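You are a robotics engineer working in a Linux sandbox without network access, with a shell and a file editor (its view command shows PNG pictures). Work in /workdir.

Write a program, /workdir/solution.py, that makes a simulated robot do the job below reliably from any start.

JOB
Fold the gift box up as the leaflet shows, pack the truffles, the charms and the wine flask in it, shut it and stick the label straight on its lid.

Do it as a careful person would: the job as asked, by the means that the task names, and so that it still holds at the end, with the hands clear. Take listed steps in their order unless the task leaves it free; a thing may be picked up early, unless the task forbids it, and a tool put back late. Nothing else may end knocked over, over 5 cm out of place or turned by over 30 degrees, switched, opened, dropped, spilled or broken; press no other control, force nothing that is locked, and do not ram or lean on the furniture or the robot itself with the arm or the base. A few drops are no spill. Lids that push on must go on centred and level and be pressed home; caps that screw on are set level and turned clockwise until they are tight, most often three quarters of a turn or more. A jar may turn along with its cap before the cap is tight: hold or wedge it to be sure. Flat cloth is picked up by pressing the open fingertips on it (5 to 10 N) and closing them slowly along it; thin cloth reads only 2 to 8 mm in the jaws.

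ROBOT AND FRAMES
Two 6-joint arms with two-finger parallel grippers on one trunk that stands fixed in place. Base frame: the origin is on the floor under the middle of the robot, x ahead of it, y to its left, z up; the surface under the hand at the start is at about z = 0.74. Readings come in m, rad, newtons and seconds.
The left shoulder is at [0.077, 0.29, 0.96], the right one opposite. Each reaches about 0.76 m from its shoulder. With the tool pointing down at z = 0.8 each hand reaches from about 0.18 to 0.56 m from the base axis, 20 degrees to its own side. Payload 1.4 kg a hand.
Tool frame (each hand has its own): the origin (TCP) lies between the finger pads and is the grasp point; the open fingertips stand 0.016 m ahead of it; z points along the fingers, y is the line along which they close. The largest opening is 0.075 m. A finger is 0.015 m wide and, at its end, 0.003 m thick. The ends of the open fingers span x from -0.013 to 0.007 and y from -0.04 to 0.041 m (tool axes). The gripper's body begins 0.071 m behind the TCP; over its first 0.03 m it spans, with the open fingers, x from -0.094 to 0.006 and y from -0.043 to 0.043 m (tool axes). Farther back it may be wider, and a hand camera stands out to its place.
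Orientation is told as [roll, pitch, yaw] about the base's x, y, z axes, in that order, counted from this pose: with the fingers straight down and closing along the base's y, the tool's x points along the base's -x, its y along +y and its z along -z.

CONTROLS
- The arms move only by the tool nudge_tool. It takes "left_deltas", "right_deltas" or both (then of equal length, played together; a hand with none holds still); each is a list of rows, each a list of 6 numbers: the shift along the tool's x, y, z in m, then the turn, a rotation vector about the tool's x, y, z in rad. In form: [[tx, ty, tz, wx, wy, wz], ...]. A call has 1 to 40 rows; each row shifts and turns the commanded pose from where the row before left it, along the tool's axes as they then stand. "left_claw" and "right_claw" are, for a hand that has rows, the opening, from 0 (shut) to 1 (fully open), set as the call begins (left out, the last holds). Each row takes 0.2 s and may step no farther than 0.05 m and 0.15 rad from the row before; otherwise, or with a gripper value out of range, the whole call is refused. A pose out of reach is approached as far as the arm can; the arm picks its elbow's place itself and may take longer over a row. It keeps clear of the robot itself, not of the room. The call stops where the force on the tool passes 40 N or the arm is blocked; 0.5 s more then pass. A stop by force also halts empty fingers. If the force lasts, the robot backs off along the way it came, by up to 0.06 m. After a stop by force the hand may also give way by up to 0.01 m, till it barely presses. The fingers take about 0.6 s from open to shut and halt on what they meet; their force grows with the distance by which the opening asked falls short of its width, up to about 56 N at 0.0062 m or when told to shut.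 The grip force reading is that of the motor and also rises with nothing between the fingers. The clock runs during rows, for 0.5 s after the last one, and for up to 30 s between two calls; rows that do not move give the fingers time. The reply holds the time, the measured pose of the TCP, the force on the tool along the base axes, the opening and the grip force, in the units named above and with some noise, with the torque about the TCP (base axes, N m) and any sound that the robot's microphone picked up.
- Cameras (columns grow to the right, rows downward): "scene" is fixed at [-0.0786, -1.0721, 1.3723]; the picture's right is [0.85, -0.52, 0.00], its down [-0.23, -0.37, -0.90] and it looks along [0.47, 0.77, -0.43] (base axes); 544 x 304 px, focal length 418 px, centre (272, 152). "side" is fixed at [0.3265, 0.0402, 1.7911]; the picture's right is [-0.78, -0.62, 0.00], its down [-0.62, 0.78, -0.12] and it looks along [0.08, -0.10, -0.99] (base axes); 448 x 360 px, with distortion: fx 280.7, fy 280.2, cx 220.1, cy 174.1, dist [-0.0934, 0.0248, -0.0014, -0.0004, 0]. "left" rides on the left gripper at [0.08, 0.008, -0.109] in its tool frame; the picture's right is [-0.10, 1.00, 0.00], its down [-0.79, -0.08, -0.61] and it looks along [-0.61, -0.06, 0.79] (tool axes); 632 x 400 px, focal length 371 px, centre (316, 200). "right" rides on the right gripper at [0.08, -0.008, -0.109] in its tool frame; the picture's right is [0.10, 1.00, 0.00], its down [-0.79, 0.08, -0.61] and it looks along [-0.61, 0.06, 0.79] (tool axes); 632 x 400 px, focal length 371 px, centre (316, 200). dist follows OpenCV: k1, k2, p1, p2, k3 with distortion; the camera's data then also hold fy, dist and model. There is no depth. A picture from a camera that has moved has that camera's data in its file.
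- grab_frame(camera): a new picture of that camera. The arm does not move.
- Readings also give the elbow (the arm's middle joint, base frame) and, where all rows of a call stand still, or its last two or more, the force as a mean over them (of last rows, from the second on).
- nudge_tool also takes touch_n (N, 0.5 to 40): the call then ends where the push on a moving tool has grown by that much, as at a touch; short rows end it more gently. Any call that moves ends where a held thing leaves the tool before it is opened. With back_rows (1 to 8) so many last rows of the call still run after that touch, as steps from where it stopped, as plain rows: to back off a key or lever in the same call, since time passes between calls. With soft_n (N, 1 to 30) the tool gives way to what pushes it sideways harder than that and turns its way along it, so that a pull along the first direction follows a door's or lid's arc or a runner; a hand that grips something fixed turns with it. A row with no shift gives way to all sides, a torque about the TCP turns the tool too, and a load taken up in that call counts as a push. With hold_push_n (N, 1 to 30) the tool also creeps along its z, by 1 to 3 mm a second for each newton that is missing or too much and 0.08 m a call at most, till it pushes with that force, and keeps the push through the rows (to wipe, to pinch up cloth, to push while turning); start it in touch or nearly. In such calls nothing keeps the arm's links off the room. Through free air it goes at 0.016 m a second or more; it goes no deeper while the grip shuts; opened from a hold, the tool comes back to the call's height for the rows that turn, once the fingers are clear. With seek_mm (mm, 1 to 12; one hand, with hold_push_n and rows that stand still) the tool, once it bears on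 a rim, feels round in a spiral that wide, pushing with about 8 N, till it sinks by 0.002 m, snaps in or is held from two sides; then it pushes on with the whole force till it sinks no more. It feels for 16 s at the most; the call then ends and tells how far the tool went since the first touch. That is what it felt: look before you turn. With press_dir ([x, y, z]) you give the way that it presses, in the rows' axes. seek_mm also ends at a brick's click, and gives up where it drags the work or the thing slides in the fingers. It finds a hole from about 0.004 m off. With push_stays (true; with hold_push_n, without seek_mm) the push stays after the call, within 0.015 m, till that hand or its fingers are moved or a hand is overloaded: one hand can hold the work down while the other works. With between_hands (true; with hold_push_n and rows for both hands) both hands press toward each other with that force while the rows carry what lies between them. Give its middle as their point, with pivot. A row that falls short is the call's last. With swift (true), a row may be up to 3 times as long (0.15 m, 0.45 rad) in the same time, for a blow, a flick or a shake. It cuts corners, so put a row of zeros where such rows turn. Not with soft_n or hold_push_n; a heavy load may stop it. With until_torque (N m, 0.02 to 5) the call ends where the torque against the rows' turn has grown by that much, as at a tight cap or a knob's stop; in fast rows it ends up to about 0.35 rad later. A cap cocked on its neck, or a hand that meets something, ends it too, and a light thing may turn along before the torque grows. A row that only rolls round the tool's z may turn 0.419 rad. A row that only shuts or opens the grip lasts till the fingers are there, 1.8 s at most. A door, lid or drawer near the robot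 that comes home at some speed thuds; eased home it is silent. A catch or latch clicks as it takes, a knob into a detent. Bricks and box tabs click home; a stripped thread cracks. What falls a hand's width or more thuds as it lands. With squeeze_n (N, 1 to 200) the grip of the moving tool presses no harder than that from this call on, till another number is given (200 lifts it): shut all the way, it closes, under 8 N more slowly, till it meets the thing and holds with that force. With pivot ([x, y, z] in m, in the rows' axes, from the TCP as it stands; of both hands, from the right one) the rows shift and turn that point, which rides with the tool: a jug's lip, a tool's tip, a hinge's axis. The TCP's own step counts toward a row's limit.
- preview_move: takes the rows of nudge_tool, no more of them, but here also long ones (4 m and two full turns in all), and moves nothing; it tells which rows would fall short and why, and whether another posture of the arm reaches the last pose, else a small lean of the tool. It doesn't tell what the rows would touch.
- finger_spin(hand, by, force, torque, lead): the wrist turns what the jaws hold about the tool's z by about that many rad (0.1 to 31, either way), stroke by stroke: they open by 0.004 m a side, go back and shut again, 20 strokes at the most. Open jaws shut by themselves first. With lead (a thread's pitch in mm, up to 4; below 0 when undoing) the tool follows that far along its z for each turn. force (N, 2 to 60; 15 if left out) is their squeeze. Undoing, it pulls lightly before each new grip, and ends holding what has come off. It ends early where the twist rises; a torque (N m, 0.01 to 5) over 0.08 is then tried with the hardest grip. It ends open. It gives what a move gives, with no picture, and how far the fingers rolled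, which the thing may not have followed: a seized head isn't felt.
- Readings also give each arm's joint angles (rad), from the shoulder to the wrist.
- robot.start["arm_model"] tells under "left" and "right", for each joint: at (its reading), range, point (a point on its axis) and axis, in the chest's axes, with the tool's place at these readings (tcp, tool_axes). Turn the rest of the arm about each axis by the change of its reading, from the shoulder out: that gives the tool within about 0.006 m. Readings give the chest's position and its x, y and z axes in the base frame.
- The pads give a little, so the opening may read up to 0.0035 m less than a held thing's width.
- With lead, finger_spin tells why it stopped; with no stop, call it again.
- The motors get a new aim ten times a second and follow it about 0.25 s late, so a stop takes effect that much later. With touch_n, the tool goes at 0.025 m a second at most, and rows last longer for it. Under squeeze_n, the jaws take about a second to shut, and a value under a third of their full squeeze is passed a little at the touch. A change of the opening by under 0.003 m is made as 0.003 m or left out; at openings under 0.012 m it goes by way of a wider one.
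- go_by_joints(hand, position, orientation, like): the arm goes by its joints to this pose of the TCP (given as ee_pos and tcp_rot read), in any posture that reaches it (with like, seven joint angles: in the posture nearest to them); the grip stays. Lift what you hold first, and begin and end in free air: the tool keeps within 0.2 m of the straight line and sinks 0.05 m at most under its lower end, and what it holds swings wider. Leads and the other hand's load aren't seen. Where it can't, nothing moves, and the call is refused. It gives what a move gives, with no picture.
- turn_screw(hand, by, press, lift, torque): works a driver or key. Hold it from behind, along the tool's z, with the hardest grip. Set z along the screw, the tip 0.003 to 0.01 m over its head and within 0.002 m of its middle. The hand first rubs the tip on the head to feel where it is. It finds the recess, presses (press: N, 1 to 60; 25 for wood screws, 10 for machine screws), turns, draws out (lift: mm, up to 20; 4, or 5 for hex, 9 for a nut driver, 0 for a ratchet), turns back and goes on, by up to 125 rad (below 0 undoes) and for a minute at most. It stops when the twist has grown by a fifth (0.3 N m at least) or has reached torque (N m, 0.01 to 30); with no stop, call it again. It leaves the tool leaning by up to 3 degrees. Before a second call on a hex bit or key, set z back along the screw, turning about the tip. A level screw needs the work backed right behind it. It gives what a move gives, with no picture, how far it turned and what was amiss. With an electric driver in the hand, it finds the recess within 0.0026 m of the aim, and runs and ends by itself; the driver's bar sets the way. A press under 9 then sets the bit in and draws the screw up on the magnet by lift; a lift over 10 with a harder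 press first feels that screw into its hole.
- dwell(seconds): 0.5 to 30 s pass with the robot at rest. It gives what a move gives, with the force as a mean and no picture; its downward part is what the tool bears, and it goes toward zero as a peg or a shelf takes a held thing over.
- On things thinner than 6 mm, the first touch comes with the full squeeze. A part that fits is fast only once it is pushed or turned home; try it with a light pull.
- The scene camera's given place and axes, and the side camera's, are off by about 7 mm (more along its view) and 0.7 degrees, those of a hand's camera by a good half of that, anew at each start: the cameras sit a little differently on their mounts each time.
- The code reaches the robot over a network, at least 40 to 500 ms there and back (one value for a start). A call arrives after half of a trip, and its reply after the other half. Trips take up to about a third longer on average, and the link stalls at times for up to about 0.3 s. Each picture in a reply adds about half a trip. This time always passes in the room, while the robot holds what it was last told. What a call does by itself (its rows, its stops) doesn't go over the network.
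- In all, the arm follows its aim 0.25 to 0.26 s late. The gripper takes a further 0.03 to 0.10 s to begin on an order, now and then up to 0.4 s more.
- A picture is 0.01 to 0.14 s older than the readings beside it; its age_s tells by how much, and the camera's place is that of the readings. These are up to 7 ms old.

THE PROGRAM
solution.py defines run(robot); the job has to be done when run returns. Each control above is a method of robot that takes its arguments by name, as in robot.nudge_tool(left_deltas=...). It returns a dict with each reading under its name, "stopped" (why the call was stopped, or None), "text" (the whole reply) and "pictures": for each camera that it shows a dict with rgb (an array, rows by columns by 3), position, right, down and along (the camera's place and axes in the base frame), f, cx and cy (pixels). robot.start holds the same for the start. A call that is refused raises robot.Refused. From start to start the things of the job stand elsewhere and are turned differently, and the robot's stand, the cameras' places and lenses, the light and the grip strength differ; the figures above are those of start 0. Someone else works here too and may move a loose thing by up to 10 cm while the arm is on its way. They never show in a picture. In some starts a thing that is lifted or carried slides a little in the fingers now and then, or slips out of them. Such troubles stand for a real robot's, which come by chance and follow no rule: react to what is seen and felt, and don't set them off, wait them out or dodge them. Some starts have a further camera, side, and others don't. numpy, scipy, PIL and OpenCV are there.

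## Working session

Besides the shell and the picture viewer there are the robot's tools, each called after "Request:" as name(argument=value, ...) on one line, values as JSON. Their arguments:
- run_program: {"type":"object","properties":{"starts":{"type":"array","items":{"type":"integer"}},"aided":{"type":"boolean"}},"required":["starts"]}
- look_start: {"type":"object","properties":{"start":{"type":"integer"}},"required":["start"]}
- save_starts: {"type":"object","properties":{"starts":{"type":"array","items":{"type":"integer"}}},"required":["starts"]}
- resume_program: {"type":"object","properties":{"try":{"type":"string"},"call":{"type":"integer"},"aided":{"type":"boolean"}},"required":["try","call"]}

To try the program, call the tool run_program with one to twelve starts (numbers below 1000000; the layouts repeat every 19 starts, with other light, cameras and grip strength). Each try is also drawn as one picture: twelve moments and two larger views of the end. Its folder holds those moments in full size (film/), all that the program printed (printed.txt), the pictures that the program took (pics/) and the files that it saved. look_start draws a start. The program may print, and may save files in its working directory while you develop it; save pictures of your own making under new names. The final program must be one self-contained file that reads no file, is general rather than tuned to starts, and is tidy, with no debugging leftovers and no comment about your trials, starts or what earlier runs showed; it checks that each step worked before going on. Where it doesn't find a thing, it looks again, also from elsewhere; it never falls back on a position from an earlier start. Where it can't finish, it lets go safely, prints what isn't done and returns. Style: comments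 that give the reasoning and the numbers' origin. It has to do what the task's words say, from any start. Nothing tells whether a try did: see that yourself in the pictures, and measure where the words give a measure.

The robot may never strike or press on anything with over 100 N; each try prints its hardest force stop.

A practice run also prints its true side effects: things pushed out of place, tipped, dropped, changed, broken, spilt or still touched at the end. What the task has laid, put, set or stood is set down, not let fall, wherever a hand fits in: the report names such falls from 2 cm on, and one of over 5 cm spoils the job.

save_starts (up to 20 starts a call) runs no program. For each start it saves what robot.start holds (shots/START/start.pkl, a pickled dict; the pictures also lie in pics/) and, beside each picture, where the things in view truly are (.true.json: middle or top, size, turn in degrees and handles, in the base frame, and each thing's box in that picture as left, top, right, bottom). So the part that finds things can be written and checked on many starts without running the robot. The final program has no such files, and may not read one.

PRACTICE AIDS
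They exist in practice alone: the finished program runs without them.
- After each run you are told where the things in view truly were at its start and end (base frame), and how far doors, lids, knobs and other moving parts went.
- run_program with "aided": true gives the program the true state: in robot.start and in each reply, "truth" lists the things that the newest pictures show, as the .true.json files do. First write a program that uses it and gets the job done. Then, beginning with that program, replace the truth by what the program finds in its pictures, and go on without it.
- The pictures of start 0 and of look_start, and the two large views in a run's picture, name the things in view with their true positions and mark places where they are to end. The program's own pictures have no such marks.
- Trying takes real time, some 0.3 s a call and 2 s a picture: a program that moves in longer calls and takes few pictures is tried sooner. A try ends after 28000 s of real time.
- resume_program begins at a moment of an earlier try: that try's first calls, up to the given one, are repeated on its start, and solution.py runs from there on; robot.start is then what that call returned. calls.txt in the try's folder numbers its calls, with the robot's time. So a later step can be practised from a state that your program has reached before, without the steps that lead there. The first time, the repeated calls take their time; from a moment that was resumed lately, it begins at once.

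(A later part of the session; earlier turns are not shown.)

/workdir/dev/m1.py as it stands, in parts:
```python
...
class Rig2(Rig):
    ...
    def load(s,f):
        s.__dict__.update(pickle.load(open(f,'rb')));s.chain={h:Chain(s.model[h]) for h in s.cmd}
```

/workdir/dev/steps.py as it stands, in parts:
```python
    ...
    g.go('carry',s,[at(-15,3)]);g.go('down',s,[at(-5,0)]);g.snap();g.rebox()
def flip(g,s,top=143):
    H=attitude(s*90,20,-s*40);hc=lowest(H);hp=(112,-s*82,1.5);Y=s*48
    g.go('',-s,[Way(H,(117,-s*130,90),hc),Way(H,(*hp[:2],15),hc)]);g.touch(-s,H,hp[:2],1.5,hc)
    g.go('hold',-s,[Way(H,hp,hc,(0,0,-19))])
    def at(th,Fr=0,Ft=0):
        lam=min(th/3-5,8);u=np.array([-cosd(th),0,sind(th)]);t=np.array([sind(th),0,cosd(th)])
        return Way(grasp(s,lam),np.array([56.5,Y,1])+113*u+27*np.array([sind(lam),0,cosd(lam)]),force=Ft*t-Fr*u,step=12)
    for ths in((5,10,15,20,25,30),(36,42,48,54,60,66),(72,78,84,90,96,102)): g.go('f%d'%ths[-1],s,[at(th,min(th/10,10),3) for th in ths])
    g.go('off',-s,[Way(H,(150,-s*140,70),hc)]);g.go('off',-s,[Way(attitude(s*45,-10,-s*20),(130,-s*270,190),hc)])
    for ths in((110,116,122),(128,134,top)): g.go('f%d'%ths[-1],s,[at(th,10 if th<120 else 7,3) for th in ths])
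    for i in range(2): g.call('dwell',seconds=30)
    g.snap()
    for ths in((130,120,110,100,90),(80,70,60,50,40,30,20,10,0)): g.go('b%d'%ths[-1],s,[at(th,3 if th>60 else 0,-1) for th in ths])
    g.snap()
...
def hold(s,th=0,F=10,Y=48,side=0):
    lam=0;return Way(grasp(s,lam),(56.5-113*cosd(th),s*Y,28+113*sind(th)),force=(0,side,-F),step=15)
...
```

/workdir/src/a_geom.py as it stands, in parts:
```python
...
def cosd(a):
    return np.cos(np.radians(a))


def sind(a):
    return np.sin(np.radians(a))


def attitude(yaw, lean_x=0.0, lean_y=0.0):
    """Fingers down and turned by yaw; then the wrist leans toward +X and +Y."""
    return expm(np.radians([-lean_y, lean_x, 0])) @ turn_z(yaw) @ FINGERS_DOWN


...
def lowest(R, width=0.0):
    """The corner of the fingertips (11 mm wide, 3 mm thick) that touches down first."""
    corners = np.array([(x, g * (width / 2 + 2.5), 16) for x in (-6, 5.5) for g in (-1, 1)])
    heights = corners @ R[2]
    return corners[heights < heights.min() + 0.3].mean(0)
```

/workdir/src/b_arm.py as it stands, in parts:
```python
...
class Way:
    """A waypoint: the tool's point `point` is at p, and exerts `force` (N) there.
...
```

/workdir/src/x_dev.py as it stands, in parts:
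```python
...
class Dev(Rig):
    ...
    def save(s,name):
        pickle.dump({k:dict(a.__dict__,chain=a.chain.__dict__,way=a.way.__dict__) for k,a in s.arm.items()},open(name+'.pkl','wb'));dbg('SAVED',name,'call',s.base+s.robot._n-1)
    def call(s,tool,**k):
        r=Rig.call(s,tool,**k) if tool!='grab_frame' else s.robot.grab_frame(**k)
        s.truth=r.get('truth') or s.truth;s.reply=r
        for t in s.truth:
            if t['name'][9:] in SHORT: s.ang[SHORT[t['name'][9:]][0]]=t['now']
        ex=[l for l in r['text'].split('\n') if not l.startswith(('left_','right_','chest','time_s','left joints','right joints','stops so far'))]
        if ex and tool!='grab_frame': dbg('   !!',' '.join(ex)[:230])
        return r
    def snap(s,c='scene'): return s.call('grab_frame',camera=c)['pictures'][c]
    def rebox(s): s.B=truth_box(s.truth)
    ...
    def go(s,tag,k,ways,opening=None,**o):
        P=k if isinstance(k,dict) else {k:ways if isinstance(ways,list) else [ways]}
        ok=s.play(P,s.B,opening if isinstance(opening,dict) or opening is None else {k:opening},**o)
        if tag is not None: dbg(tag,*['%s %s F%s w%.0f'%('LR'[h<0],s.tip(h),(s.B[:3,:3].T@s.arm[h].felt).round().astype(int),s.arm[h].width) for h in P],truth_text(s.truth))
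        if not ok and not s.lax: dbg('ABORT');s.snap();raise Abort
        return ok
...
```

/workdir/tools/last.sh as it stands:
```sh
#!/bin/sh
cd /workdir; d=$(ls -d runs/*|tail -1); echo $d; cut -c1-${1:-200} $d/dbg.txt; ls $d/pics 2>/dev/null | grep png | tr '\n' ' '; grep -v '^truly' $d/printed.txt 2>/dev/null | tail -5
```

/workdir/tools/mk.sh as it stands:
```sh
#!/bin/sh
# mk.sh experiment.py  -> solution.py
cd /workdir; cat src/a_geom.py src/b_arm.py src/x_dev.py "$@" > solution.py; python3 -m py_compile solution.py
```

```bash
cd /workdir; tools/last.sh | tail -50; ls runs/043_start7 runs/043_start7/film; cat tools/up.py tools/mont.py
```

```text
runs/043_start7
 L [112.0  81.9  16.1] F[-3  1  2] w0 F=82 box(305 3 743 y0 t1)
  touch 1 dz 1.4 Fz 12.9
hold L [112.5  86.4  -2.1] F[ 1  0 24] w0 F=82 box(305 3 743 y0 t1)
f30 R [-37.7 -50.7  84.5] F[-6 -3  0] w2 B=25 F=67 L=3 box(314 0 773 y2 t28)
f66 R [ 18.3 -51.0 129.3] F[-6 -2  2] w2 B=65 F=32 box(341 0 794 y2 t65)
f102 R [ 71.2 -50.9 136.0] F[-4  0 10] w2 B=92 F=10 box(366 1 798 y3 t92)
off L [149.6 140.1  70.6] F[-1  0 -1] w0 F=9 box(367 1 798 y2 t92)
off L [129.2 269.5 189.4] F[ 0 -1 -2] w0 B=92 F=9 box(367 1 798 y2 t92)
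f122 R [117.1 -47.9 122.7] F[-2 -2  7] w2 B=119 F=-20 box(393 2 791 y1 t119)
f143 R [138.5 -47.5  98.7] F[ 0 -2 13] w2 B=138 F=-38 box(402 3 780 y0 t138) ro=-3
b90 R [ 56.7 -47.3 139.3] F[3 0 2] w2 B=93 F=6 box(357 1 799 y0 t93)
b0 R [-57.0 -44.8  29.1] F[0 0 3] w2 B=66 F=84 box(310 6 742 y1 t1)
hold R [-59.3 -48.0  26.8] F[-3  0  9] w2 B=66 F=90 box(311 6 741 y1 t0)
SAVED s3 call 56
 L [ 85.3 127.6  14.6] F[0 1 1] w0 B=66 F=90 box(311 6 741 y1 t0)
be90 L [17.6 93.0 29.3] F[ 1  2 -2] w0 B=80 F=90 box(311 6 741 y1 t0) lbe=91
be130 L [28.9 68.3 32.2] F[-1  1  2] w0 B=70 F=90 box(311 6 741 y1 t0) lbe=125
 L [ 10.8 172.7  99.4] F[1 0 0] w0 B=70 F=90 box(311 6 741 y1 t0) lbe=74
 L [-73.4 126.1  43.7] F[-1  2  1] w0 B=70 F=90 box(311 6 741 y1 t0) lbe=74
fe138 L [-32.4  66.5  43.9] F[2 1 0] w0 B=71 F=90 box(314 5 741 y0 t0) lbe=74 lfe=134
 L [-20.9 156.9 122.9] F[-2  0 -1] w0 B=71 F=90 box(314 4 741 y0 t0) lbe=74 lfe=80
SAVED s4 call 78
tilt R [-47.0 -45.9  69.9] F[1 2 0] w2 L [-20.5 255.7  90.0] F[-2 -1  1] w0 B=70 F=68 box(320 7 763 y1 t22) lfe=80
under L [-18.3 226.4   9.5] F[ 0  3 -1] w0 B=70 F=71 box(319 -2 763 y0 t19) lfe=80 lo=3
lower R [-58.1 -54.8  26.4] F[ 0 -3 18] w2 L [-22.0 219.1  29.5] F[1 2 0] w0 B=70 F=90 box(316 -3 741 y0 t0) lfe=80 li=7 lo=11 lt=8
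o30 L [-21.4 204.8  61.9] F[ 2  2 -2] w0 B=70 F=90 box(316 -3 741 y0 t0) lfe=80 li=12 lo=19 lt=13
o45 L [-20.2 183.6  87.5] F[-2  1  0] w0 B=70 F=89 box(316 -3 741 y0 t0) lbe=74 lfe=81 li=14 lo=27 lt=20
o60 L [-20.3 156.3 107.6] F[-3  1 -1] w0 B=70 F=89 box(316 -2 741 y0 t0) lbe=74 lfe=85 li=11 lo=44 lt=18
o75 L [-20.9 126.0 118.9] F[ 0  0 -1] w0 B=70 F=90 box(316 -2 741 y0 t0) lbe=76 lfe=87 li=11 lo=60 lt=17
o90 L [-20.4  92.8 122.9] F[-3  2 -1] w0 B=70 F=90 box(316 -2 741 y0 t0) lbe=84 lfe=88 li=10 lo=77 lt=16
SAVED s6 call 87
sh L [-10.2  87.0 121.0] F[-2  2  0] w0 B=70 F=90 box(316 -2 741 y0 t0) lbe=78 lfe=88 li=6 lo=64 lt=11
open L [ -9.3  85.9 120.0] F[1 1 0] w75 B=69 F=90 box(316 -2 741 y0 t0) lbe=87 lfe=89 li=6 lo=83 lt=12
i110 L [ -7.6  71.6 121.4] F[-3  2  0] w75 B=69 F=90 box(316 -2 741 y0 t0) lbe=90 lfe=90 li=6 lo=90 lt=12
i130 L [ -7.9  56.7 114.3] F[-2  3  2] w75 B=69 F=90 box(316 -2 741 y0 t0) lbe=91 lfe=90 li=14 lo=90 lt=22
i150 L [ -7.8  45.0 100.4] F[-1  2  3] w75 B=69 F=90 box(316 -2 741 y0 t0) lbe=93 lfe=90 li=16 lo=90 lt=42
i170 L [-8.3 39.8 83.3] F[-1  1  3] w75 B=69 F=90 box(316 -2 741 y0 t0) lbe=93 lfe=89 li=23 lo=89 lt=61
i190 L [-8.8 41.3 64.5] F[0 0 2] w75 B=69 F=90 box(316 -2 741 y0 t0) lbe=93 lfe=89 li=54 lo=89 lt=59
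i210 L [-9.9 44.3 46.6] F[-2  0  4] w75 B=69 F=90 box(316 -2 741 y0 t0) lbe=90 lfe=89 li=84 lo=89 lt=50
p55 L [-8.9 64.1 37.2] F[1 0 2] w55 B=69 F=90 box(316 -2 741 y0 t0) lbe=89 lfe=89 li=89 lo=88 lt=47
p35 L [-8.8 68.7 33.9] F[ 2 -3 13] w36 B=69 F=90 box(316 -2 741 y0 t0) lbe=89 lfe=90 li=106 lo=89 lt=41
p18 L [-10.4  74.6  32.2] F[ 1 -4 20] w26 B=69 F=90 box(316 -2 741 y0 t0) lbe=89 lfe=90 li=116 lo=90 lt=40
p0 L [-9.9 80.3 29.9] F[ 3 -1 20] w13 B=69 F=90 box(316 -2 741 y0 t0) lbe=90 lfe=90 li=124 lo=90 lt=49
rel L [-9.1 69.9 24.8] F[ 0 -4  6] w41 B=69 F=90 box(316 0 741 y0 t0) lbe=89 lfe=90 li=110 lo=89 lt=37
   !! stopped in row 3 (left hand): the held thing left the tool; the commanded pose is now the measured one
 L [-9.1 88.5 89.5] F[ 0 -1  0] w40 F=89 box(317 3 742 y1 t0) lbe=77 lfe=87 li=71 lo=63 lt=31
ABORT
051_scene.png 069_scene.png 072_scene.png 086_scene.png 099_scene.png 109_scene.png 118_scene.png 123_scene.png 126_scene.png runs/043_start7:
calls.txt
dbg.txt
film
film.png
pics
printed.txt
s3.pkl
s4.pkl
s6.pkl
solution.py

runs/043_start7/film:
00_27s.png
01_42s.png
02_59s.png
03_69s.png
04_81s.png
05_144s.png
06_160s.png
07_190s.png
08_225s.png
09_241s.png
10_255s.png
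11_259s.png
import sys,cv2
# up.py in out scale [x0 y0 x1 y1]
a=sys.argv
im=cv2.imread(a[1]); s=float(a[3])
if len(a)>4:
    x0,y0,x1,y1=map(int,a[4:8]); im=im[y0:y1,x0:x1]
cv2.imwrite(a[2],cv2.resize(im,None,fx=s,fy=s,interpolation=cv2.INTER_CUBIC))
import sys,cv2,numpy as np
# mont.py out cols scale files...
a=sys.argv; cols=int(a[2]); s=float(a[3]); fs=a[4:]
ims=[]
for f in fs:
    im=cv2.imread(f)
    if im is None: continue
    im=cv2.resize(im,None,fx=s,fy=s,interpolation=cv2.INTER_AREA if s<1 else cv2.INTER_CUBIC)
    t='/'.join(f.split('/')[-3:]).replace('pics/','').replace('.png','')
    cv2.putText(im,t,(3,13),0,0.45,(0,0,0),3);cv2.putText(im,t,(3,13),0,0.45,(0,255,255),1)
    ims.append(im)
H=max(i.shape[0] for i in ims);W=max(i.shape[1] for i in ims)
rows=(len(ims)+cols-1)//cols
o=np.zeros((rows*H,cols*W,3),np.uint8)
for k,i in enumerate(ims):
    o[k//cols*H:k//cols*H+i.shape[0],k%cols*W:k%cols*W+i.shape[1]]=i
cv2.imwrite(a[1],o)
```

```bash
cd /workdir; python3 - <<'E'
import cv2,numpy as np
ims=[cv2.imread(f'runs/043_start7/pics/{n}_scene.png') for n in('109','118','123','126')]
ims=[cv2.resize(i[60:220,130:370],None,fx=3,fy=3,interpolation=cv2.INTER_CUBIC) for i in ims]
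cv2.imwrite('v/a.png',np.vstack([np.hstack(ims[:2]),np.hstack(ims[2:])]))
E
python3 - <<'E'
import json
d=json.load(open('/workdir/shots/7/pics/'+sorted(f for f in __import__('os').listdir('/workdir/shots/7/pics') if f.endswith('true.json'))[-1]))
for t in d['things']: print({k:v for k,v in t.items()})
E
```

```text
{'name': 'gift box', 'centre': [0.383, 0.024, 0.741], 'size': [0.186, 0.113, 0.003], 'yaw': -70.0, 'tilt': 0, 'foot_top_z': [0.74, 0.743], 'box': [206, 196, 252, 231]}
{'name': 'truffles', 'centre': [0.388, 0.352, 0.753], 'size': [0.105, 0.05, 0.017], 'yaw': 74.0, 'tilt': 0, 'foot_top_z': [0.745, 0.762], 'box': [130, 176, 162, 201]}
{'name': 'gift box inside', 'top': [0.387, 0.026, 0.743], 'size': [0.142, 0.086], 'yaw': -70.0}
{'name': 'charms', 'centre': [0.47, 0.328, 0.753], 'size': [0.08, 0.05, 0.016], 'yaw': 74.0, 'tilt': 0, 'foot_top_z': [0.745, 0.761]}
{'name': 'wine flask', 'centre': [0.307, 0.376, 0.755], 'size': [0.046, 0.1, 0.02], 'yaw': 164.0, 'tilt': 0, 'foot_top_z': [0.745, 0.765], 'box': [116, 195, 144, 215]}
{'name': 'label', 'centre': [0.395, -0.358, 0.815], 'size': [0.07, 0.08, 0.0], 'yaw': -105.0, 'tilt': 0, 'foot_top_z': [0.814, 0.816], 'box': [334, 215, 363, 247]}
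{'name': 'gift box left inner wall', 'centre': [0.313, 0.218, 0.741], 'handles': [[0.303, 0.244, 0.741]], 'moves': 'turns', 'axis': [0.94, 0.34, 0.0], 'pivot': [0.325, 0.185, 0.741], 'now': 0.0, 'shut_open': [90.0, 0.0], 'box': [163, 202, 185, 232]}
{'name': 'gift box left wall top', 'centre': [0.326, 0.182, 0.741], 'moves': 'turns', 'axis': [0.94, 0.34, 0.0], 'pivot': [0.327, 0.179, 0.741], 'now': 0.0, 'shut_open': [90.0, 0.0], 'box': [184, 202, 187, 232]}
{'name': 'gift box left outer wall', 'centre': [0.339, 0.146, 0.741], 'moves': 'turns', 'axis': [0.94, 0.34, 0.0], 'pivot': [0.351, 0.112, 0.741], 'now': -0.0, 'shut_open': [90.0, 0.0], 'box': [185, 199, 208, 232]}
{'name': 'gift box front wall', 'centre': [0.297, -0.007, 0.741], 'moves': 'turns', 'axis': [-0.34, 0.94, 0.0], 'pivot': [0.33, 0.005, 0.741], 'now': 0.0, 'shut_open': [90.0, 0.0], 'box': [208, 225, 264, 250]}
{'name': 'gift box right front ear', 'centre': [0.338, -0.115, 0.741], 'handles': [[0.348, -0.132, 0.741]], 'moves': 'turns', 'axis': [-0.94, -0.34, 0.0], 'pivot': [0.327, -0.092, 0.741], 'now': -0.0, 'shut_open': [90.0, 0.0], 'box': [262, 230, 278, 245]}
{'name': 'gift box left back ear', 'centre': [0.429, 0.164, 0.741], 'handles': [[0.419, 0.18, 0.741]], 'moves': 'turns', 'axis': [0.94, 0.34, 0.0], 'pivot': [0.44, 0.141, 0.741], 'now': 0.0, 'shut_open': [90.0, 0.0], 'box': [191, 181, 207, 199]}
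{'name': 'gift box left front ear', 'centre': [0.259, 0.101, 0.741], 'handles': [[0.256, 0.121, 0.741]], 'moves': 'turns', 'axis': [0.94, 0.34, 0.0], 'pivot': [0.265, 0.077, 0.741], 'now': -0.0, 'shut_open': [90.0, 0.0], 'box': [194, 231, 210, 250]}
{'name': 'gift tray', 'centre': [0.388, 0.352, 0.746], 'size': [0.15, 0.27, 0.012], 'yaw': 74.0, 'tilt': 0, 'foot_top_z': [0.74, 0.752], 'box': [108, 165, 180, 229]}
{'name': 'gift box right outer wall', 'centre': [0.428, -0.097, 0.741], 'moves': 'turns', 'axis': [-0.94, -0.34, 0.0], 'pivot': [0.415, -0.063, 0.741], 'now': -0.0, 'shut_open': [90.0, 0.0]}
{'name': 'gift box left lid wing', 'centre': [0.517, 0.189, 0.741], 'handles': [[0.518, 0.218, 0.741]], 'moves': 'turns', 'axis': [0.94, 0.34, 0.0], 'pivot': [0.525, 0.163, 0.741], 'now': 0.0, 'shut_open': [90.0, 0.0], 'box': [189, 155, 207, 180]}
```

View /workdir/v/a.png

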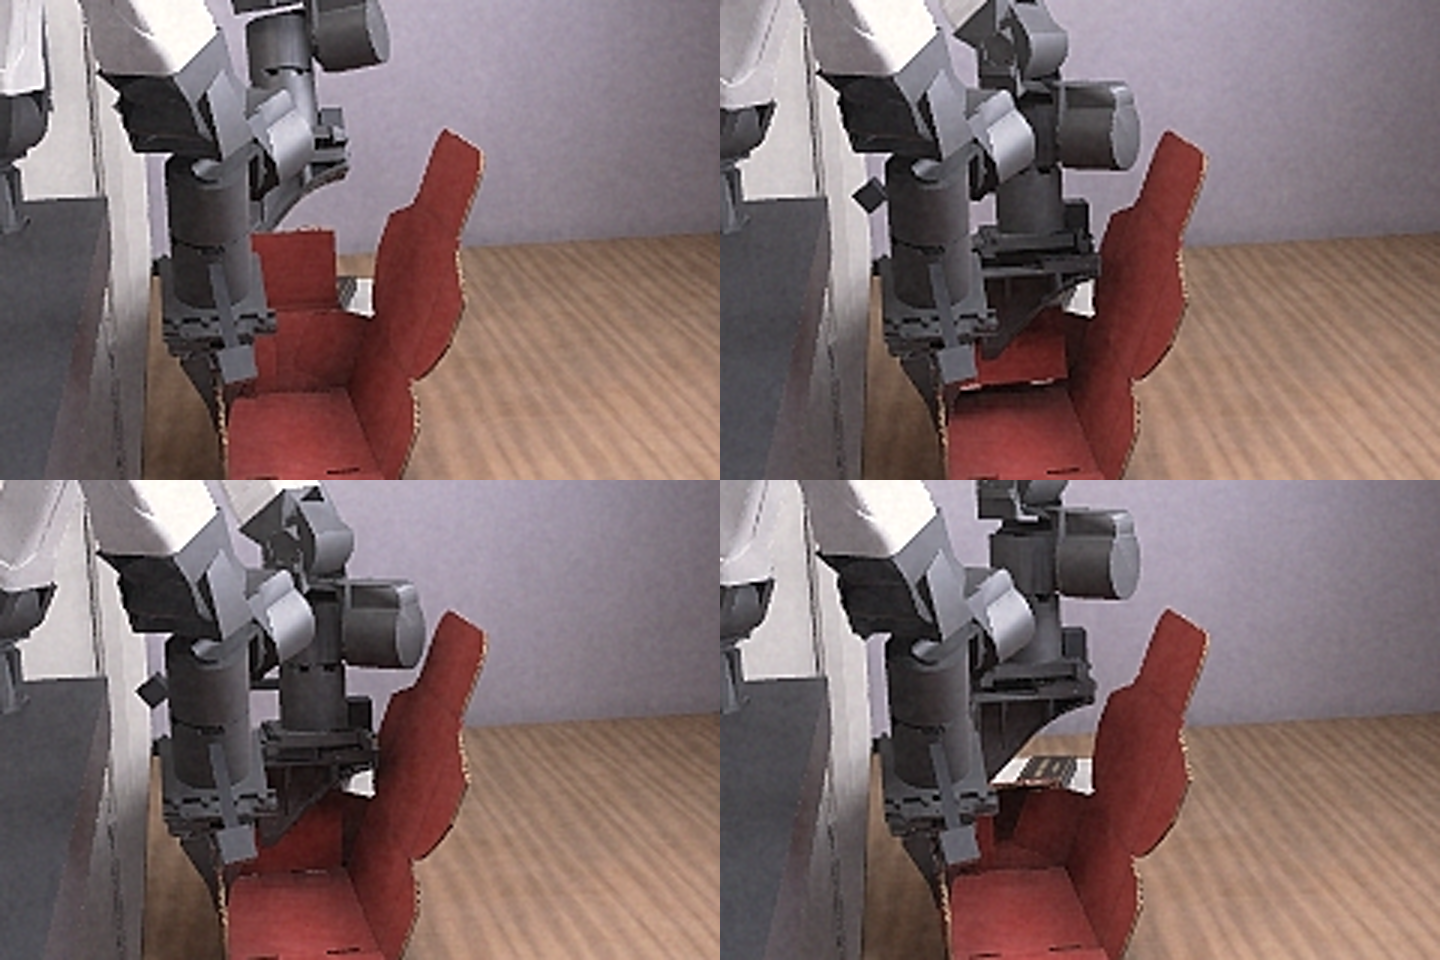

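```bash
cd /workdir
sed -i 's/def flip(g,s,top=143):/def flip(g,s,top=143,dw=2):/; s/for i in range(2): g.call(.dwell.,seconds=30)/for i in range(dw): g.call("dwell",seconds=30)/' dev/steps.py
cat > dev/g6.py <<'E'
def main(robot):
    g=Dev(robot,'039_start7/s2',39);s=-1;h=1;g.rebox()
    flip(g,s,dw=10);g.rebox();g.go('hold',s,hold(s));g.snap();g.go('hold',s,hold(s));g.save('s3')
E
tools/mk.sh dev/steps.py dev/g6.py
```

```text
(no output)
```

Request:
resume_program(try="039_start7", call=39, aided=true)

```text
start 7: the program ran to its end; ended at 399 s after 27 calls; force stops 0; side effects: gift box front is still touched; picture: runs/044_start7/film.png
truly, at the start (base frame, m): gift box middle [0.383, 0.024, 0.741], turned -70.0 degrees; truffles middle [0.388, 0.352, 0.753], turned 74.0 degrees; gift box inside top [0.387, 0.026, 0.743], turned -70.0 degrees; charms middle [0.47, 0.328, 0.753], turned 74.0 degrees; wine flask middle [0.307, 0.376, 0.755], turned 164.0 degrees; label middle [0.395, -0.358, 0.815], turned -105.0 degrees; gift box left inner wall middle [0.313, 0.218, 0.741], turned to 0.0 degrees (shut 90.0, open 0.0); gift box left wall top middle [0.326, 0.182, 0.741], turned to 0.0 degrees (shut 90.0, open 0.0); gift box left outer wall middle [0.339, 0.146, 0.741], turned to -0.0 degrees (shut 90.0, open 0.0); gift box front wall middle [0.297, -0.007, 0.741], turned to 0.0 degrees (shut 90.0, open 0.0); gift box right front ear middle [0.338, -0.115, 0.741], turned to -0.0 degrees (shut 90.0, open 0.0); gift box left back ear middle [0.429, 0.164, 0.741], turned to 0.0 degrees (shut 90.0, open 0.0); gift box left front ear middle [0.259, 0.101, 0.741], turned to -0.0 degrees (shut 90.0, open 0.0); gift tray middle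 [0.388, 0.352, 0.746], turned 74.0 degrees; gift box right outer wall middle [0.428, -0.097, 0.741], turned to -0.0 degrees (shut 90.0, open 0.0); gift box left lid wing middle [0.517, 0.189, 0.741], turned to 0.0 degrees (shut 90.0, open 0.0)
truly, at the end (base frame, m): gift box middle [0.311, 0.006, 0.741], turned -89.0 degrees; truffles middle [0.388, 0.352, 0.753], turned 74.0 degrees; gift box inside top [0.315, 0.006, 0.743], turned -89.0 degrees; charms middle [0.47, 0.328, 0.753], turned 74.0 degrees; wine flask middle [0.307, 0.376, 0.755], turned 164.0 degrees; label middle [0.395, -0.358, 0.815], turned -105.0 degrees; gift box front wall middle [0.254, 0.005, 0.777], turned to 90.2 degrees (shut 90.0, open 0.0); gift box right front ear middle [0.256, -0.11, 0.776], turned to 0.0 degrees (shut 90.0, open 0.0); gift box right outer wall middle [0.313, -0.123, 0.742], turned to 0.1 degrees (shut 90.0, open 0.0); gift box right wall top middle [0.314, -0.162, 0.742], turned to 0.0 degrees (shut 90.0, open 0.0); gift box back wall middle [0.382, 0.007, 0.774], turned to 66.2 degrees (shut 90.0, open 0.0); gift box right back ear middle [0.383, -0.108, 0.773], turned to -0.0 degrees (shut 90.0, open 0.0); gift box left front ear middle [0.253, 0.121, 0.776], turned to 0.0 degrees (shut 90.0, open 0.0); gift box right inner wall middle [0.314, -0.2, 0.742], turned to 0.0 degrees (shut 90.0, open 0.0); gift box left lid wing middle [0.416, 0.116, 0.857], turned to 0.9 degrees (shut 90.0, open 0.0); gift box lid middle [0.418, 0.008, 0.857], turned to 0.1 degrees (shut 90.0, open 0.0)
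truly, parts that move: gift box left inner wall turns from 90 (shut) to 0 (open) degrees: 0 at the start, 0 to 0 on the way, 0 at the end; gift box left wall top turns from 90 (shut) to 0 (open) degrees: 0 at the start, 0 to 0 on the way, 0 at the end; gift box left outer wall turns from 90 (shut) to 0 (open) degrees: -0 at the start, -0 to 1.7 on the way, 1.5 at the end; gift box front wall turns from 90 (shut) to 0 (open) degrees: 0 at the start, -37.9 to 90.2 on the way, 90.2 at the end; gift box right front ear turns from 90 (shut) to 0 (open) degrees: -0 at the start, -0 to -0 on the way, 0 at the end; gift box left back ear turns from 90 (shut) to 0 (open) degrees: 0 at the start, 0 to 1.4 on the way, 1.4 at the end; gift box left front ear turns from 90 (shut) to 0 (open) degrees: -0 at the start, -0 to -0 on the way, 0 at the end; gift box right outer wall turns from 90 (shut) to 0 (open) degrees: -0 at the start, -3.3 to 0.1 on the way, 0.1 at the end
```

```bash
cd /workdir; tools/last.sh | tail -8
```

```text
f122 R [116.8 -48.2 123.3] F[ 0 -1  8] w2 B=118 F=-19 box(392 2 792 y2 t118)
f143 R [139.3 -47.5  98.8] F[ 0 -1 13] w2 B=138 F=-38 box(403 3 780 y0 t138) ro=-3
b90 R [ 56.9 -46.6 139.3] F[5 2 1] w2 B=92 F=7 box(358 2 799 y0 t92)
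b0 R [-57.7 -44.4  29.0] F[0 0 2] w2 B=66 F=83 box(310 6 742 y1 t1)
hold R [-59.3 -47.9  26.7] F[-2 -2  4] w2 B=66 F=90 box(311 6 742 y1 t0)
hold R [-59.2 -48.0  26.4] F[-3 -1  8] w2 B=66 F=90 box(311 6 741 y1 t0)
SAVED s3 call 66
052_scene.png 086_scene.png 089_scene.png 091_scene.png 
```

```bash
cd /workdir
cat > dev/g6.py <<'E'
def main(robot):
    g=Dev(robot,'043_start7/s3',56);s=-1;h=1;g.rebox();g.snap()
    for th in(25,45,60,30,0): g.go('t%d'%th,s,hold(s,th,0))
    g.rebox()
    H=attitude(0,0,25);hc=lowest(H)
    g.go('',h,[Way(H,(0,150,100),hc),Way(H,(0,140,15),hc),Way(H,(0,140,2),hc,(0,0,-20),step=5)])
    R=attitude(90,0,-10);pad=(0,15,16)
    def at(F,r=56,N=0): return Way(R,(-56.5-r*cosd(F)-2*sind(F),-48,1.5+r*sind(F)-2*cosd(F)),pad,N*np.array([sind(F),0,cosd(F)]),step=10)
    g.lax=True
    g.go('open',s,[Way(R,(-56.5,-48,45),rest=2)],opening=30)
    g.go('rest',s,[Way(attitude(90,10,-10),(-75,-48,60)),Way(attitude(90,10,-10),(-75,-48,90))])
    g.snap()
    for k,dw in enumerate((1,4,10)):
        g.go('',s,[Way(attitude(90,10,-10),(-87,-48,90)),Way(attitude(90,10,-10),(-87,-48,50))])
        g.go('p',s,[at(90,N=2),at(110,N=3),at(130,N=3),at(143,N=4)]);g.call('dwell',seconds=dw);g.go('held',s,[at(143,N=4)])
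        g.go('rest',s,[at(120),at(95),Way(attitude(90,10,-10),(-75,-48,60)),Way(attitude(90,10,-10),(-75,-48,90))])
E
tools/mk.sh dev/steps.py dev/g6.py
```

```text
(no output)
```

Request:
resume_program(try="043_start7", call=56, aided=true)

```text
start 7: the program ran to its end; ended at 205 s after 25 calls; force stops 0; side effects: gift box left side is still touched; picture: runs/045_start7/film.png
truly, at the start (base frame, m): gift box middle [0.383, 0.024, 0.741], turned -70.0 degrees; truffles middle [0.388, 0.352, 0.753], turned 74.0 degrees; gift box inside top [0.387, 0.026, 0.743], turned -70.0 degrees; charms middle [0.47, 0.328, 0.753], turned 74.0 degrees; wine flask middle [0.307, 0.376, 0.755], turned 164.0 degrees; label middle [0.395, -0.358, 0.815], turned -105.0 degrees; gift box left inner wall middle [0.313, 0.218, 0.741], turned to 0.0 degrees (shut 90.0, open 0.0); gift box left wall top middle [0.326, 0.182, 0.741], turned to 0.0 degrees (shut 90.0, open 0.0); gift box left outer wall middle [0.339, 0.146, 0.741], turned to -0.0 degrees (shut 90.0, open 0.0); gift box front wall middle [0.297, -0.007, 0.741], turned to 0.0 degrees (shut 90.0, open 0.0); gift box right front ear middle [0.338, -0.115, 0.741], turned to -0.0 degrees (shut 90.0, open 0.0); gift box left back ear middle [0.429, 0.164, 0.741], turned to 0.0 degrees (shut 90.0, open 0.0); gift box left front ear middle [0.259, 0.101, 0.741], turned to -0.0 degrees (shut 90.0, open 0.0); gift tray middle [0.388, 0.352, 0.746], turned 74.0 degrees; gift box right outer wall middle [0.428, -0.097, 0.741], turned to -0.0 degrees (shut 90.0, open 0.0); gift box left lid wing middle [0.517, 0.189, 0.741], turned to 0.0 degrees (shut 90.0, open 0.0)
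truly, at the end (base frame, m): gift box middle [0.32, 0.005, 0.741], turned -89.0 degrees; truffles middle [0.388, 0.352, 0.753], turned 74.0 degrees; gift box inside top [0.324, 0.005, 0.743], turned -89.0 degrees; charms middle [0.47, 0.328, 0.753], turned 74.0 degrees; wine flask middle [0.307, 0.376, 0.755], turned 164.0 degrees; label middle [0.395, -0.358, 0.815], turned -105.0 degrees; gift box left wall top middle [0.316, 0.173, 0.741], turned to 1.7 degrees (shut 90.0, open 0.0); gift box left outer wall middle [0.317, 0.134, 0.741], turned to -0.1 degrees (shut 90.0, open 0.0); gift box left inner wall middle [0.315, 0.211, 0.743], turned to 0.0 degrees (shut 90.0, open 0.0); gift box left back ear middle [0.388, 0.122, 0.772], turned to 0.3 degrees (shut 90.0, open 0.0); gift box front wall middle [0.24, 0.003, 0.768], turned to 48.0 degrees (shut 90.0, open 0.0); gift box left front ear middle [0.238, 0.118, 0.767], turned to 0.0 degrees (shut 90.0, open 0.0); gift box right front ear middle [0.243, -0.112, 0.767], turned to 0.0 degrees (shut 90.0, open 0.0); gift box left lid wing middle [0.427, 0.116, 0.855], turned to 1.1 degrees (shut 90.0, open 0.0); gift box right outer wall middle [0.323, -0.124, 0.742], turned to 0.1 degrees (shut 90.0, open 0.0); gift box back wall middle [0.391, 0.007, 0.774], turned to 64.8 degrees (shut 90.0, open 0.0)
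truly, parts that move: gift box left inner wall turns from 90 (shut) to 0 (open) degrees: 0 at the start, 0 to 0 on the way, 0 at the end; gift box left wall top turns from 90 (shut) to 0 (open) degrees: 0 at the start, 0 to 1.8 on the way, 1.7 at the end; gift box left outer wall turns from 90 (shut) to 0 (open) degrees: -0 at the start, -0.1 to 2.2 on the way, -0.1 at the end; gift box front wall turns from 90 (shut) to 0 (open) degrees: 0 at the start, -37.5 to 90.1 on the way, 48 at the end; gift box right front ear turns from 90 (shut) to 0 (open) degrees: -0 at the start, -0 to -0 on the way, 0 at the end; gift box left back ear turns from 90 (shut) to 0 (open) degrees: 0 at the start, 0 to 1.3 on the way, 0.3 at the end; gift box left front ear turns from 90 (shut) to 0 (open) degrees: -0 at the start, -0 to -0 on the way, 0 at the end; gift box right outer wall turns from 90 (shut) to 0 (open) degrees: -0 at the start, -3.1 to 0.2 on the way, 0.1 at the end
```

```bash
cd /workdir; tools/last.sh
```

```text
runs/045_start7
t25 R [-45.3 -45.2  75.7] F[-1  1 -1] w2 B=66 F=64 box(319 8 766 y1 t25)
t45 R [-21.5 -45.4 107.7] F[-1  0 -1] w2 B=66 F=44 box(331 8 782 y1 t45)
t60 R [ -0.3 -47.0 125.2] F[-3 -1 -1] w2 B=66 F=30 box(341 6 791 y1 t60)
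t30 R [-38.8 -46.2  85.3] F[2 1 0] w2 B=65 F=59 box(325 6 771 y1 t31)
t0 R [-53.6 -46.2  29.4] F[0 0 2] w2 B=65 F=88 box(319 6 742 y1 t1)
 L [ -1.6 152.8  -2.7] F[-1  5 31] w0 B=65 F=88 box(320 6 742 y1 t0)
open R [-61.1 -51.0  44.5] F[-3 -2 -1] w30 B=65 F=76 box(320 6 745 y1 t2) lo=2
rest R [-74.6 -47.6  90.0] F[ 1  0 -3] w30 B=65 F=49 box(320 6 741 y1 t0)
 R [-86.2 -46.7  51.7] F[0 0 0] w30 F=49 box(320 6 741 y1 t0)
p R [ -1.2 -45.8  36.4] F[-1 -1  0] w30 B=65 F=48 box(320 6 741 y1 t0)
held R [ -1.1 -45.8  36.5] F[-1 -1  1] w30 B=65 F=48 box(320 6 741 y1 t0)
rest R [-73.8 -47.4  89.3] F[-1  0 -1] w30 B=65 F=48 box(320 6 741 y1 t0)
 R [-85.0 -47.1  52.1] F[-1 -1  2] w30 F=48 box(320 6 741 y1 t0)
p R [ -1.1 -45.2  36.4] F[-2 -1  0] w30 B=65 F=48 box(320 5 741 y1 t0)
held R [ -0.9 -45.1  36.5] F[-1 -1  0] w30 B=65 F=48 box(320 5 741 y1 t0)
rest R [-74.3 -47.5  89.7] F[ 1  1 -2] w30 B=65 F=48 box(320 5 741 y1 t0)
 R [-86.0 -46.5  51.8] F[0 0 2] w30 F=48 box(320 5 741 y1 t0)
p R [ -0.6 -45.5  36.6] F[-2 -1  1] w30 B=65 F=48 box(320 5 741 y1 t0)
held R [ -0.3 -45.3  36.6] F[1 0 1] w30 B=65 F=48 box(320 5 741 y1 t0)
rest R [-73.8 -46.8  89.3] F[-1 -1 -1] w30 B=65 F=48 box(320 5 741 y1 t0)
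077_scene.png 087_scene.png 
```

```bash
cd /workdir
cat > dev/g6.py <<'E'
def main(robot):
    g=Dev(robot,'043_start7/s3',56);s=-1;h=1;g.rebox();g.snap()
    H=attitude(0,0,25);hc=lowest(H)
    g.go('',h,[Way(H,(0,150,100),hc),Way(H,(0,135,15),hc),Way(H,(0,135,2),hc,(0,0,-15),step=5)])
    R=attitude(90,0,-10);pad=(0,15,16);R2=attitude(90,15,-10)
    def at(F,r=56,N=0): return Way(R,(-56.5-r*cosd(F)-2*sind(F),-48,1.5+r*sind(F)-2*cosd(F)),pad,N*np.array([sind(F),0,cosd(F)]),step=10)
    g.lax=True
    g.go('open',s,[Way(R,(-56.5,-48,45),rest=2)],opening=30)
    for k,dw in enumerate((.5,4,10,10)):
        g.go('p',s,[at(90,N=2),at(110,N=3),at(130,N=3),at(143,N=4)]);g.call('dwell',seconds=dw);g.go('held',s,[at(143,N=4)])
        g.go('rest',s,[at(120),at(95),Way(R2,(-92,-48,52),pad,rest=1)])
E
tools/mk.sh dev/steps.py dev/g6.py
```

```text
(no output)
```

Request:
resume_program(try="043_start7", call=56, aided=true)

```text
start 7: the program ran to its end; ended at 210 s after 19 calls; force stops 0; side effects: gift box front is still touched; gift box left side is still touched; picture: runs/046_start7/film.png
truly, at the start (base frame, m): gift box middle [0.383, 0.024, 0.741], turned -70.0 degrees; truffles middle [0.388, 0.352, 0.753], turned 74.0 degrees; gift box inside top [0.387, 0.026, 0.743], turned -70.0 degrees; charms middle [0.47, 0.328, 0.753], turned 74.0 degrees; wine flask middle [0.307, 0.376, 0.755], turned 164.0 degrees; label middle [0.395, -0.358, 0.815], turned -105.0 degrees; gift box left inner wall middle [0.313, 0.218, 0.741], turned to 0.0 degrees (shut 90.0, open 0.0); gift box left wall top middle [0.326, 0.182, 0.741], turned to 0.0 degrees (shut 90.0, open 0.0); gift box left outer wall middle [0.339, 0.146, 0.741], turned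 to -0.0 degrees (shut 90.0, open 0.0); gift box front wall middle [0.297, -0.007, 0.741], turned to 0.0 degrees (shut 90.0, open 0.0); gift box right front ear middle [0.338, -0.115, 0.741], turned to -0.0 degrees (shut 90.0, open 0.0); gift box left back ear middle [0.429, 0.164, 0.741], turned to 0.0 degrees (shut 90.0, open 0.0); gift box left front ear middle [0.259, 0.101, 0.741], turned to -0.0 degrees (shut 90.0, open 0.0); gift tray middle [0.388, 0.352, 0.746], turned 74.0 degrees; gift box right outer wall middle [0.428, -0.097, 0.741], turned to -0.0 degrees (shut 90.0, open 0.0); gift box left lid wing middle [0.517, 0.189, 0.741], turned to 0.0 degrees (shut 90.0, open 0.0)
truly, at the end (base frame, m): gift box middle [0.32, 0.003, 0.741], turned -86.0 degrees; truffles middle [0.388, 0.352, 0.753], turned 74.0 degrees; gift box inside top [0.324, 0.003, 0.743], turned -86.0 degrees; charms middle [0.47, 0.328, 0.753], turned 74.0 degrees; wine flask middle [0.307, 0.376, 0.755], turned 164.0 degrees; label middle [0.395, -0.358, 0.815], turned -105.0 degrees; gift box left wall top middle [0.308, 0.17, 0.741], turned to 1.7 degrees (shut 90.0, open 0.0); gift box left outer wall middle [0.311, 0.132, 0.741], turned to -0.1 degrees (shut 90.0, open 0.0); gift box front wall middle [0.253, -0.002, 0.775], turned to 72.7 degrees (shut 90.0, open 0.0); gift box left inner wall middle [0.306, 0.209, 0.743], turned to -0.0 degrees (shut 90.0, open 0.0); gift box left back ear middle [0.382, 0.123, 0.773], turned to 0.4 degrees (shut 90.0, open 0.0); gift box left front ear middle [0.245, 0.113, 0.774], turned to -1.1 degrees (shut 90.0, open 0.0); gift box right front ear middle [0.261, -0.116, 0.774], turned to -1.1 degrees (shut 90.0, open 0.0); gift box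 right outer wall middle [0.329, -0.126, 0.742], turned to 0.0 degrees (shut 90.0, open 0.0); gift box left lid wing middle [0.419, 0.118, 0.857], turned to 1.1 degrees (shut 90.0, open 0.0); gift box back wall middle [0.39, 0.008, 0.774], turned to 66.2 degrees (shut 90.0, open 0.0)
truly, parts that move: gift box left inner wall turns from 90 (shut) to 0 (open) degrees: 0 at the start, 0 to 0 on the way, -0 at the end; gift box left wall top turns from 90 (shut) to 0 (open) degrees: 0 at the start, 0 to 1.8 on the way, 1.7 at the end; gift box left outer wall turns from 90 (shut) to 0 (open) degrees: -0 at the start, -0.1 to 2.1 on the way, -0.1 at the end; gift box front wall turns from 90 (shut) to 0 (open) degrees: 0 at the start, 0 to 138 on the way, 72.7 at the end; gift box right front ear turns from 90 (shut) to 0 (open) degrees: -0 at the start, -4.4 to -0 on the way, -1.1 at the end; gift box left back ear turns from 90 (shut) to 0 (open) degrees: 0 at the start, 0 to 0.4 on the way, 0.4 at the end; gift box left front ear turns from 90 (shut) to 0 (open) degrees: -0 at the start, -4.4 to -0 on the way, -1.1 at the end; gift box right outer wall turns from 90 (shut) to 0 (open) degrees: -0 at the start, -0 to 0.2 on the way, 0 at the end
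```

```bash
cd /workdir; tools/last.sh
```

```text
runs/046_start7
 L [ -1.0 145.2  -0.3] F[ 0  6 28] w0 B=66 F=90 box(311 6 741 y1 t0)
open R [-61.7 -50.9  44.8] F[-2 -1  0] w30 B=66 F=77 box(311 6 745 y1 t2) lo=2
p R [-13.8 -53.3  36.5] F[-4 -3  2] w30 B=66 F=134 box(319 4 741 y4 t0)
held R [-13.7 -53.2  36.6] F[-3 -2  2] w30 B=66 F=134 box(319 4 741 y4 t0)
rest R [-91.6 -47.1  52.2] F[-1  0  0] w30 B=66 F=71 box(320 4 741 y4 t0)
p R [ -8.1 -45.6  38.8] F[-4 -1  6] w30 B=66 F=137 box(320 3 741 y4 t0) lfe=-2
held R [ -8.0 -45.7  38.7] F[-3  0  4] w30 B=66 F=137 box(320 3 741 y4 t0) lfe=-3 rfe=-3
rest R [-91.0 -45.7  52.7] F[-1 -1  0] w30 B=66 F=72 box(320 3 741 y4 t0)
p R [ -7.5 -45.2  38.4] F[-1  1  5] w30 B=66 F=137 box(320 3 741 y4 t0) lfe=-3 rfe=-2
held R [ -7.2 -45.3  38.1] F[-2  0  4] w30 B=66 F=138 box(320 3 741 y4 t0) lfe=-4 rfe=-4
rest R [-90.7 -45.9  52.5] F[-1  0  1] w30 B=66 F=72 box(320 3 741 y4 t0)
p R [ -7.1 -45.3  38.7] F[-4 -1  6] w30 B=66 F=137 box(320 3 741 y4 t0) lfe=-3 rfe=-2
held R [ -7.1 -45.2  38.1] F[-2  1  6] w30 B=66 F=138 box(320 3 741 y4 t0) lfe=-4 rfe=-4
rest R [-90.0 -45.3  52.4] F[-1 -2  1] w30 B=66 F=73 box(320 3 741 y4 t0)
078_scene.png 
```

```bash
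cd /workdir
cat > dev/g6.py <<'E'
def main(robot):
    g=Dev(robot,'043_start7/s6',87);s=-1;h=1;g.snap();g.rebox();g.lax=True;X=-22
    w=75;tip=(0,-h*(w/2+1.5),16)
    def at(ps,r,ly,F=0,pt=tip):
        n=np.array([0,-h*sind(ps),cosd(ps)]);return Way(attitude(0,0,h*ly),np.array([X,h*(90+r*cosd(ps)),72+r*sind(ps)])-3*n,pt,F*n,step=10)
    a=at(100,50,20,2);g.go('sh',h,[Way(a.R,a.p+[0,h*2,0],tip)]);g.go('open',h,[Way(a.R,a.p,tip,rest=2)],opening=w)
    g.go('i',h,[at(*a) for a in((110,50,20,3),(130,50,18,3),(150,50,15,3),(170,50,12,3),(190,52,8,3),(210,58,4,3))])
    R=attitude(0,0,0)
    for wd,z in((55,26),(40,16),(25,12),(0,12)): g.go('p%d'%wd,h,[Way(R,(X,h*(95-wd/2-(0 if wd else 6)),z),rest=3)],opening=wd)
    g.snap()
    for F in(10,20,28): g.go('F%d'%F,h,[Way(R,(X,h*90,9),force=(0,0,-F),rest=2)])
    R=attitude(0,10,0)
    for F in(10,20,28): g.go('R%d'%F,h,[Way(R,(X,h*90,9),force=(0,0,-F),rest=2)])
    g.snap()
E
tools/mk.sh dev/steps.py dev/g6.py
```

```text
(no output)
```

Request:
resume_program(try="043_start7", call=87, aided=true)

```text
start 7: the program ran to its end; ended at 262 s after 16 calls; force stops 3, the hardest at 54 N; side effects: gift box front is still touched; gift box left side is still touched; gift box left inner is still touched; gift box lid is still touched; picture: runs/047_start7/film.png
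truly, at the start (base frame, m): gift box middle [0.383, 0.024, 0.741], turned -70.0 degrees; truffles middle [0.388, 0.352, 0.753], turned 74.0 degrees; gift box inside top [0.387, 0.026, 0.743], turned -70.0 degrees; charms middle [0.47, 0.328, 0.753], turned 74.0 degrees; wine flask middle [0.307, 0.376, 0.755], turned 164.0 degrees; label middle [0.395, -0.358, 0.815], turned -105.0 degrees; gift box left inner wall middle [0.313, 0.218, 0.741], turned to 0.0 degrees (shut 90.0, open 0.0); gift box left wall top middle [0.326, 0.182, 0.741], turned to 0.0 degrees (shut 90.0, open 0.0); gift box left outer wall middle [0.339, 0.146, 0.741], turned to -0.0 degrees (shut 90.0, open 0.0); gift box front wall middle [0.297, -0.007, 0.741], turned to 0.0 degrees (shut 90.0, open 0.0); gift box right front ear middle [0.338, -0.115, 0.741], turned to -0.0 degrees (shut 90.0, open 0.0); gift box left back ear middle [0.429, 0.164, 0.741], turned to 0.0 degrees (shut 90.0, open 0.0); gift box left front ear middle [0.259, 0.101, 0.741], turned to -0.0 degrees (shut 90.0, open 0.0); gift tray middle [0.388, 0.352, 0.746], turned 74.0 degrees; gift box right outer wall middle [0.428, -0.097, 0.741], turned to -0.0 degrees (shut 90.0, open 0.0); gift box left lid wing middle [0.517, 0.189, 0.741], turned to 0.0 degrees (shut 90.0, open 0.0)
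truly, at the end (base frame, m): gift box middle [0.315, -0.001, 0.742], turned -90.0 degrees; truffles middle [0.388, 0.352, 0.753], turned 74.0 degrees; gift box inside top [0.319, -0.001, 0.743], turned -90.0 degrees; charms middle [0.47, 0.328, 0.753], turned 74.0 degrees; wine flask middle [0.307, 0.376, 0.755], turned 164.0 degrees; label middle [0.395, -0.358, 0.815], turned -105.0 degrees; gift box left front ear middle [0.283, 0.088, 0.776], turned to 89.9 degrees (shut 90.0, open 0.0); gift box left outer wall middle [0.315, 0.092, 0.777], turned to 90.4 degrees (shut 90.0, open 0.0); gift box left inner wall middle [0.315, 0.086, 0.782], turned to 124.3 degrees (shut 90.0, open 0.0); gift box left wall top middle [0.315, 0.089, 0.815], turned to 55.0 degrees (shut 90.0, open 0.0); gift box front wall middle [0.259, -0.002, 0.777], turned to 89.7 degrees (shut 90.0, open 0.0); gift box right front ear middle [0.26, -0.117, 0.776], turned to 0.0 degrees (shut 90.0, open 0.0); gift box left back ear middle [0.362, 0.089, 0.783], turned to 90.0 degrees (shut 90.0, open 0.0); gift box right outer wall middle [0.316, -0.13, 0.742], turned to 0.2 degrees (shut 90.0, open 0.0); gift box back wall middle [0.386, -0.001, 0.774], turned to 66.6 degrees (shut 90.0, open 0.0); gift box right wall top middle [0.317, -0.169, 0.742], turned to -0.0 degrees (shut 90.0, open 0.0)
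truly, parts that move: gift box left inner wall turns from 90 (shut) to 0 (open) degrees: 0 at the start, 0 to 126 on the way, 124.3 at the end; gift box left wall top turns from 90 (shut) to 0 (open) degrees: 0 at the start, 0 to 55 on the way, 55 at the end; gift box left outer wall turns from 90 (shut) to 0 (open) degrees: -0 at the start, -0 to 90.5 on the way, 90.4 at the end; gift box front wall turns from 90 (shut) to 0 (open) degrees: 0 at the start, 0 to 90.3 on the way, 89.7 at the end; gift box right front ear turns from 90 (shut) to 0 (open) degrees: -0 at the start, -0 to -0 on the way, 0 at the end; gift box left back ear turns from 90 (shut) to 0 (open) degrees: 0 at the start, 0 to 124.8 on the way, 90 at the end; gift box left front ear turns from 90 (shut) to 0 (open) degrees: -0 at the start, -0 to 134.1 on the way, 89.9 at the end; gift box right outer wall turns from 90 (shut) to 0 (open) degrees: -0 at the start, -0 to 0.2 on the way, 0.2 at the end
```

```bash
cd /workdir; tools/last.sh
```

```text
runs/047_start7
sh L [-23.3  87.1 122.2] F[-4  1  0] w0 B=70 F=90 box(316 -2 741 y0 t0) lbe=80 lfe=88 li=7 lo=68 lt=12
open L [-23.4  85.8 121.2] F[-2  1  2] w75 B=70 F=90 box(316 -2 741 y0 t0) lbe=88 lfe=89 li=6 lo=87 lt=12
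i L [-23.7  44.0  45.3] F[-1  1  3] w75 B=69 F=90 box(316 -2 741 y0 t0) lbe=92 lfe=90 li=80 lo=90 lt=50
p55 L [-23.3  65.3  28.7] F[-1  1  2] w55 B=69 F=90 box(316 -2 741 y0 t0) lbe=89 lfe=89 li=92 lo=88 lt=46
p40 L [-24.0  71.8  23.8] F[ 2  0 17] w41 B=69 F=90 box(316 -2 741 y0 t0) lbe=89 lfe=90 li=108 lo=89 lt=40
p25 L [-24.8  77.9  21.6] F[ 2  1 22] w29 B=69 F=90 box(316 -2 741 y0 t0) lbe=89 lfe=90 li=116 lo=90 lt=42
p0 L [-24.1  87.5  18.2] F[-1  1 14] w9 B=69 F=90 box(316 -2 741 y0 t0) lbe=90 lfe=90 li=126 lo=90 lt=52
F10 L [-26.6  90.1  15.8] F[ 0 -1 29] w8 B=68 F=90 box(316 -2 741 y0 t0) lbe=90 lfe=90 li=125 lo=90 lt=55
F20 L [-27.7  91.8  12.5] F[-2  1 37] w8 B=68 F=90 box(316 -2 741 y0 t0) lbe=90 lfe=90 li=124 lo=90 lt=55
   !! stopped in row 2 (left hand): the force on the tool passed its limit at 47 N (the readings are from after the stop); the commanded pose is now the measured one
F28 L [-24.9  88.4  18.2] F[ 0  1 16] w8 B=68 F=90 box(316 -2 742 y0 t0) lbe=90 lfe=90 li=124 lo=90 lt=55
R10 L [-29.3  92.7  12.4] F[ 0 -1 33] w8 B=67 F=90 box(316 -2 741 y0 t0) lbe=90 lfe=90 li=124 lo=90 lt=55
   !! stopped in row 3 (left hand): the force on the tool passed its limit at 44 N (the readings are from after the stop); the commanded pose is now the measured one
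R20 L [-27.5  89.2  18.7] F[ 3  0 15] w8 B=67 F=90 box(316 -2 742 y0 t0) lbe=90 lfe=90 li=124 lo=90 lt=55
   !! stopped in row 5 (left hand): the force on the tool passed its limit at 54 N (the readings are from after the stop); the commanded pose is now the measured one
R28 L [-29.0  89.6  18.8] F[ 1 -1 14] w8 B=67 F=90 box(315 -1 742 y0 t0) lbe=90 lfe=90 li=124 lo=90 lt=55
114_scene.png 115_scene.png 123_scene.png 130_scene.png 
```

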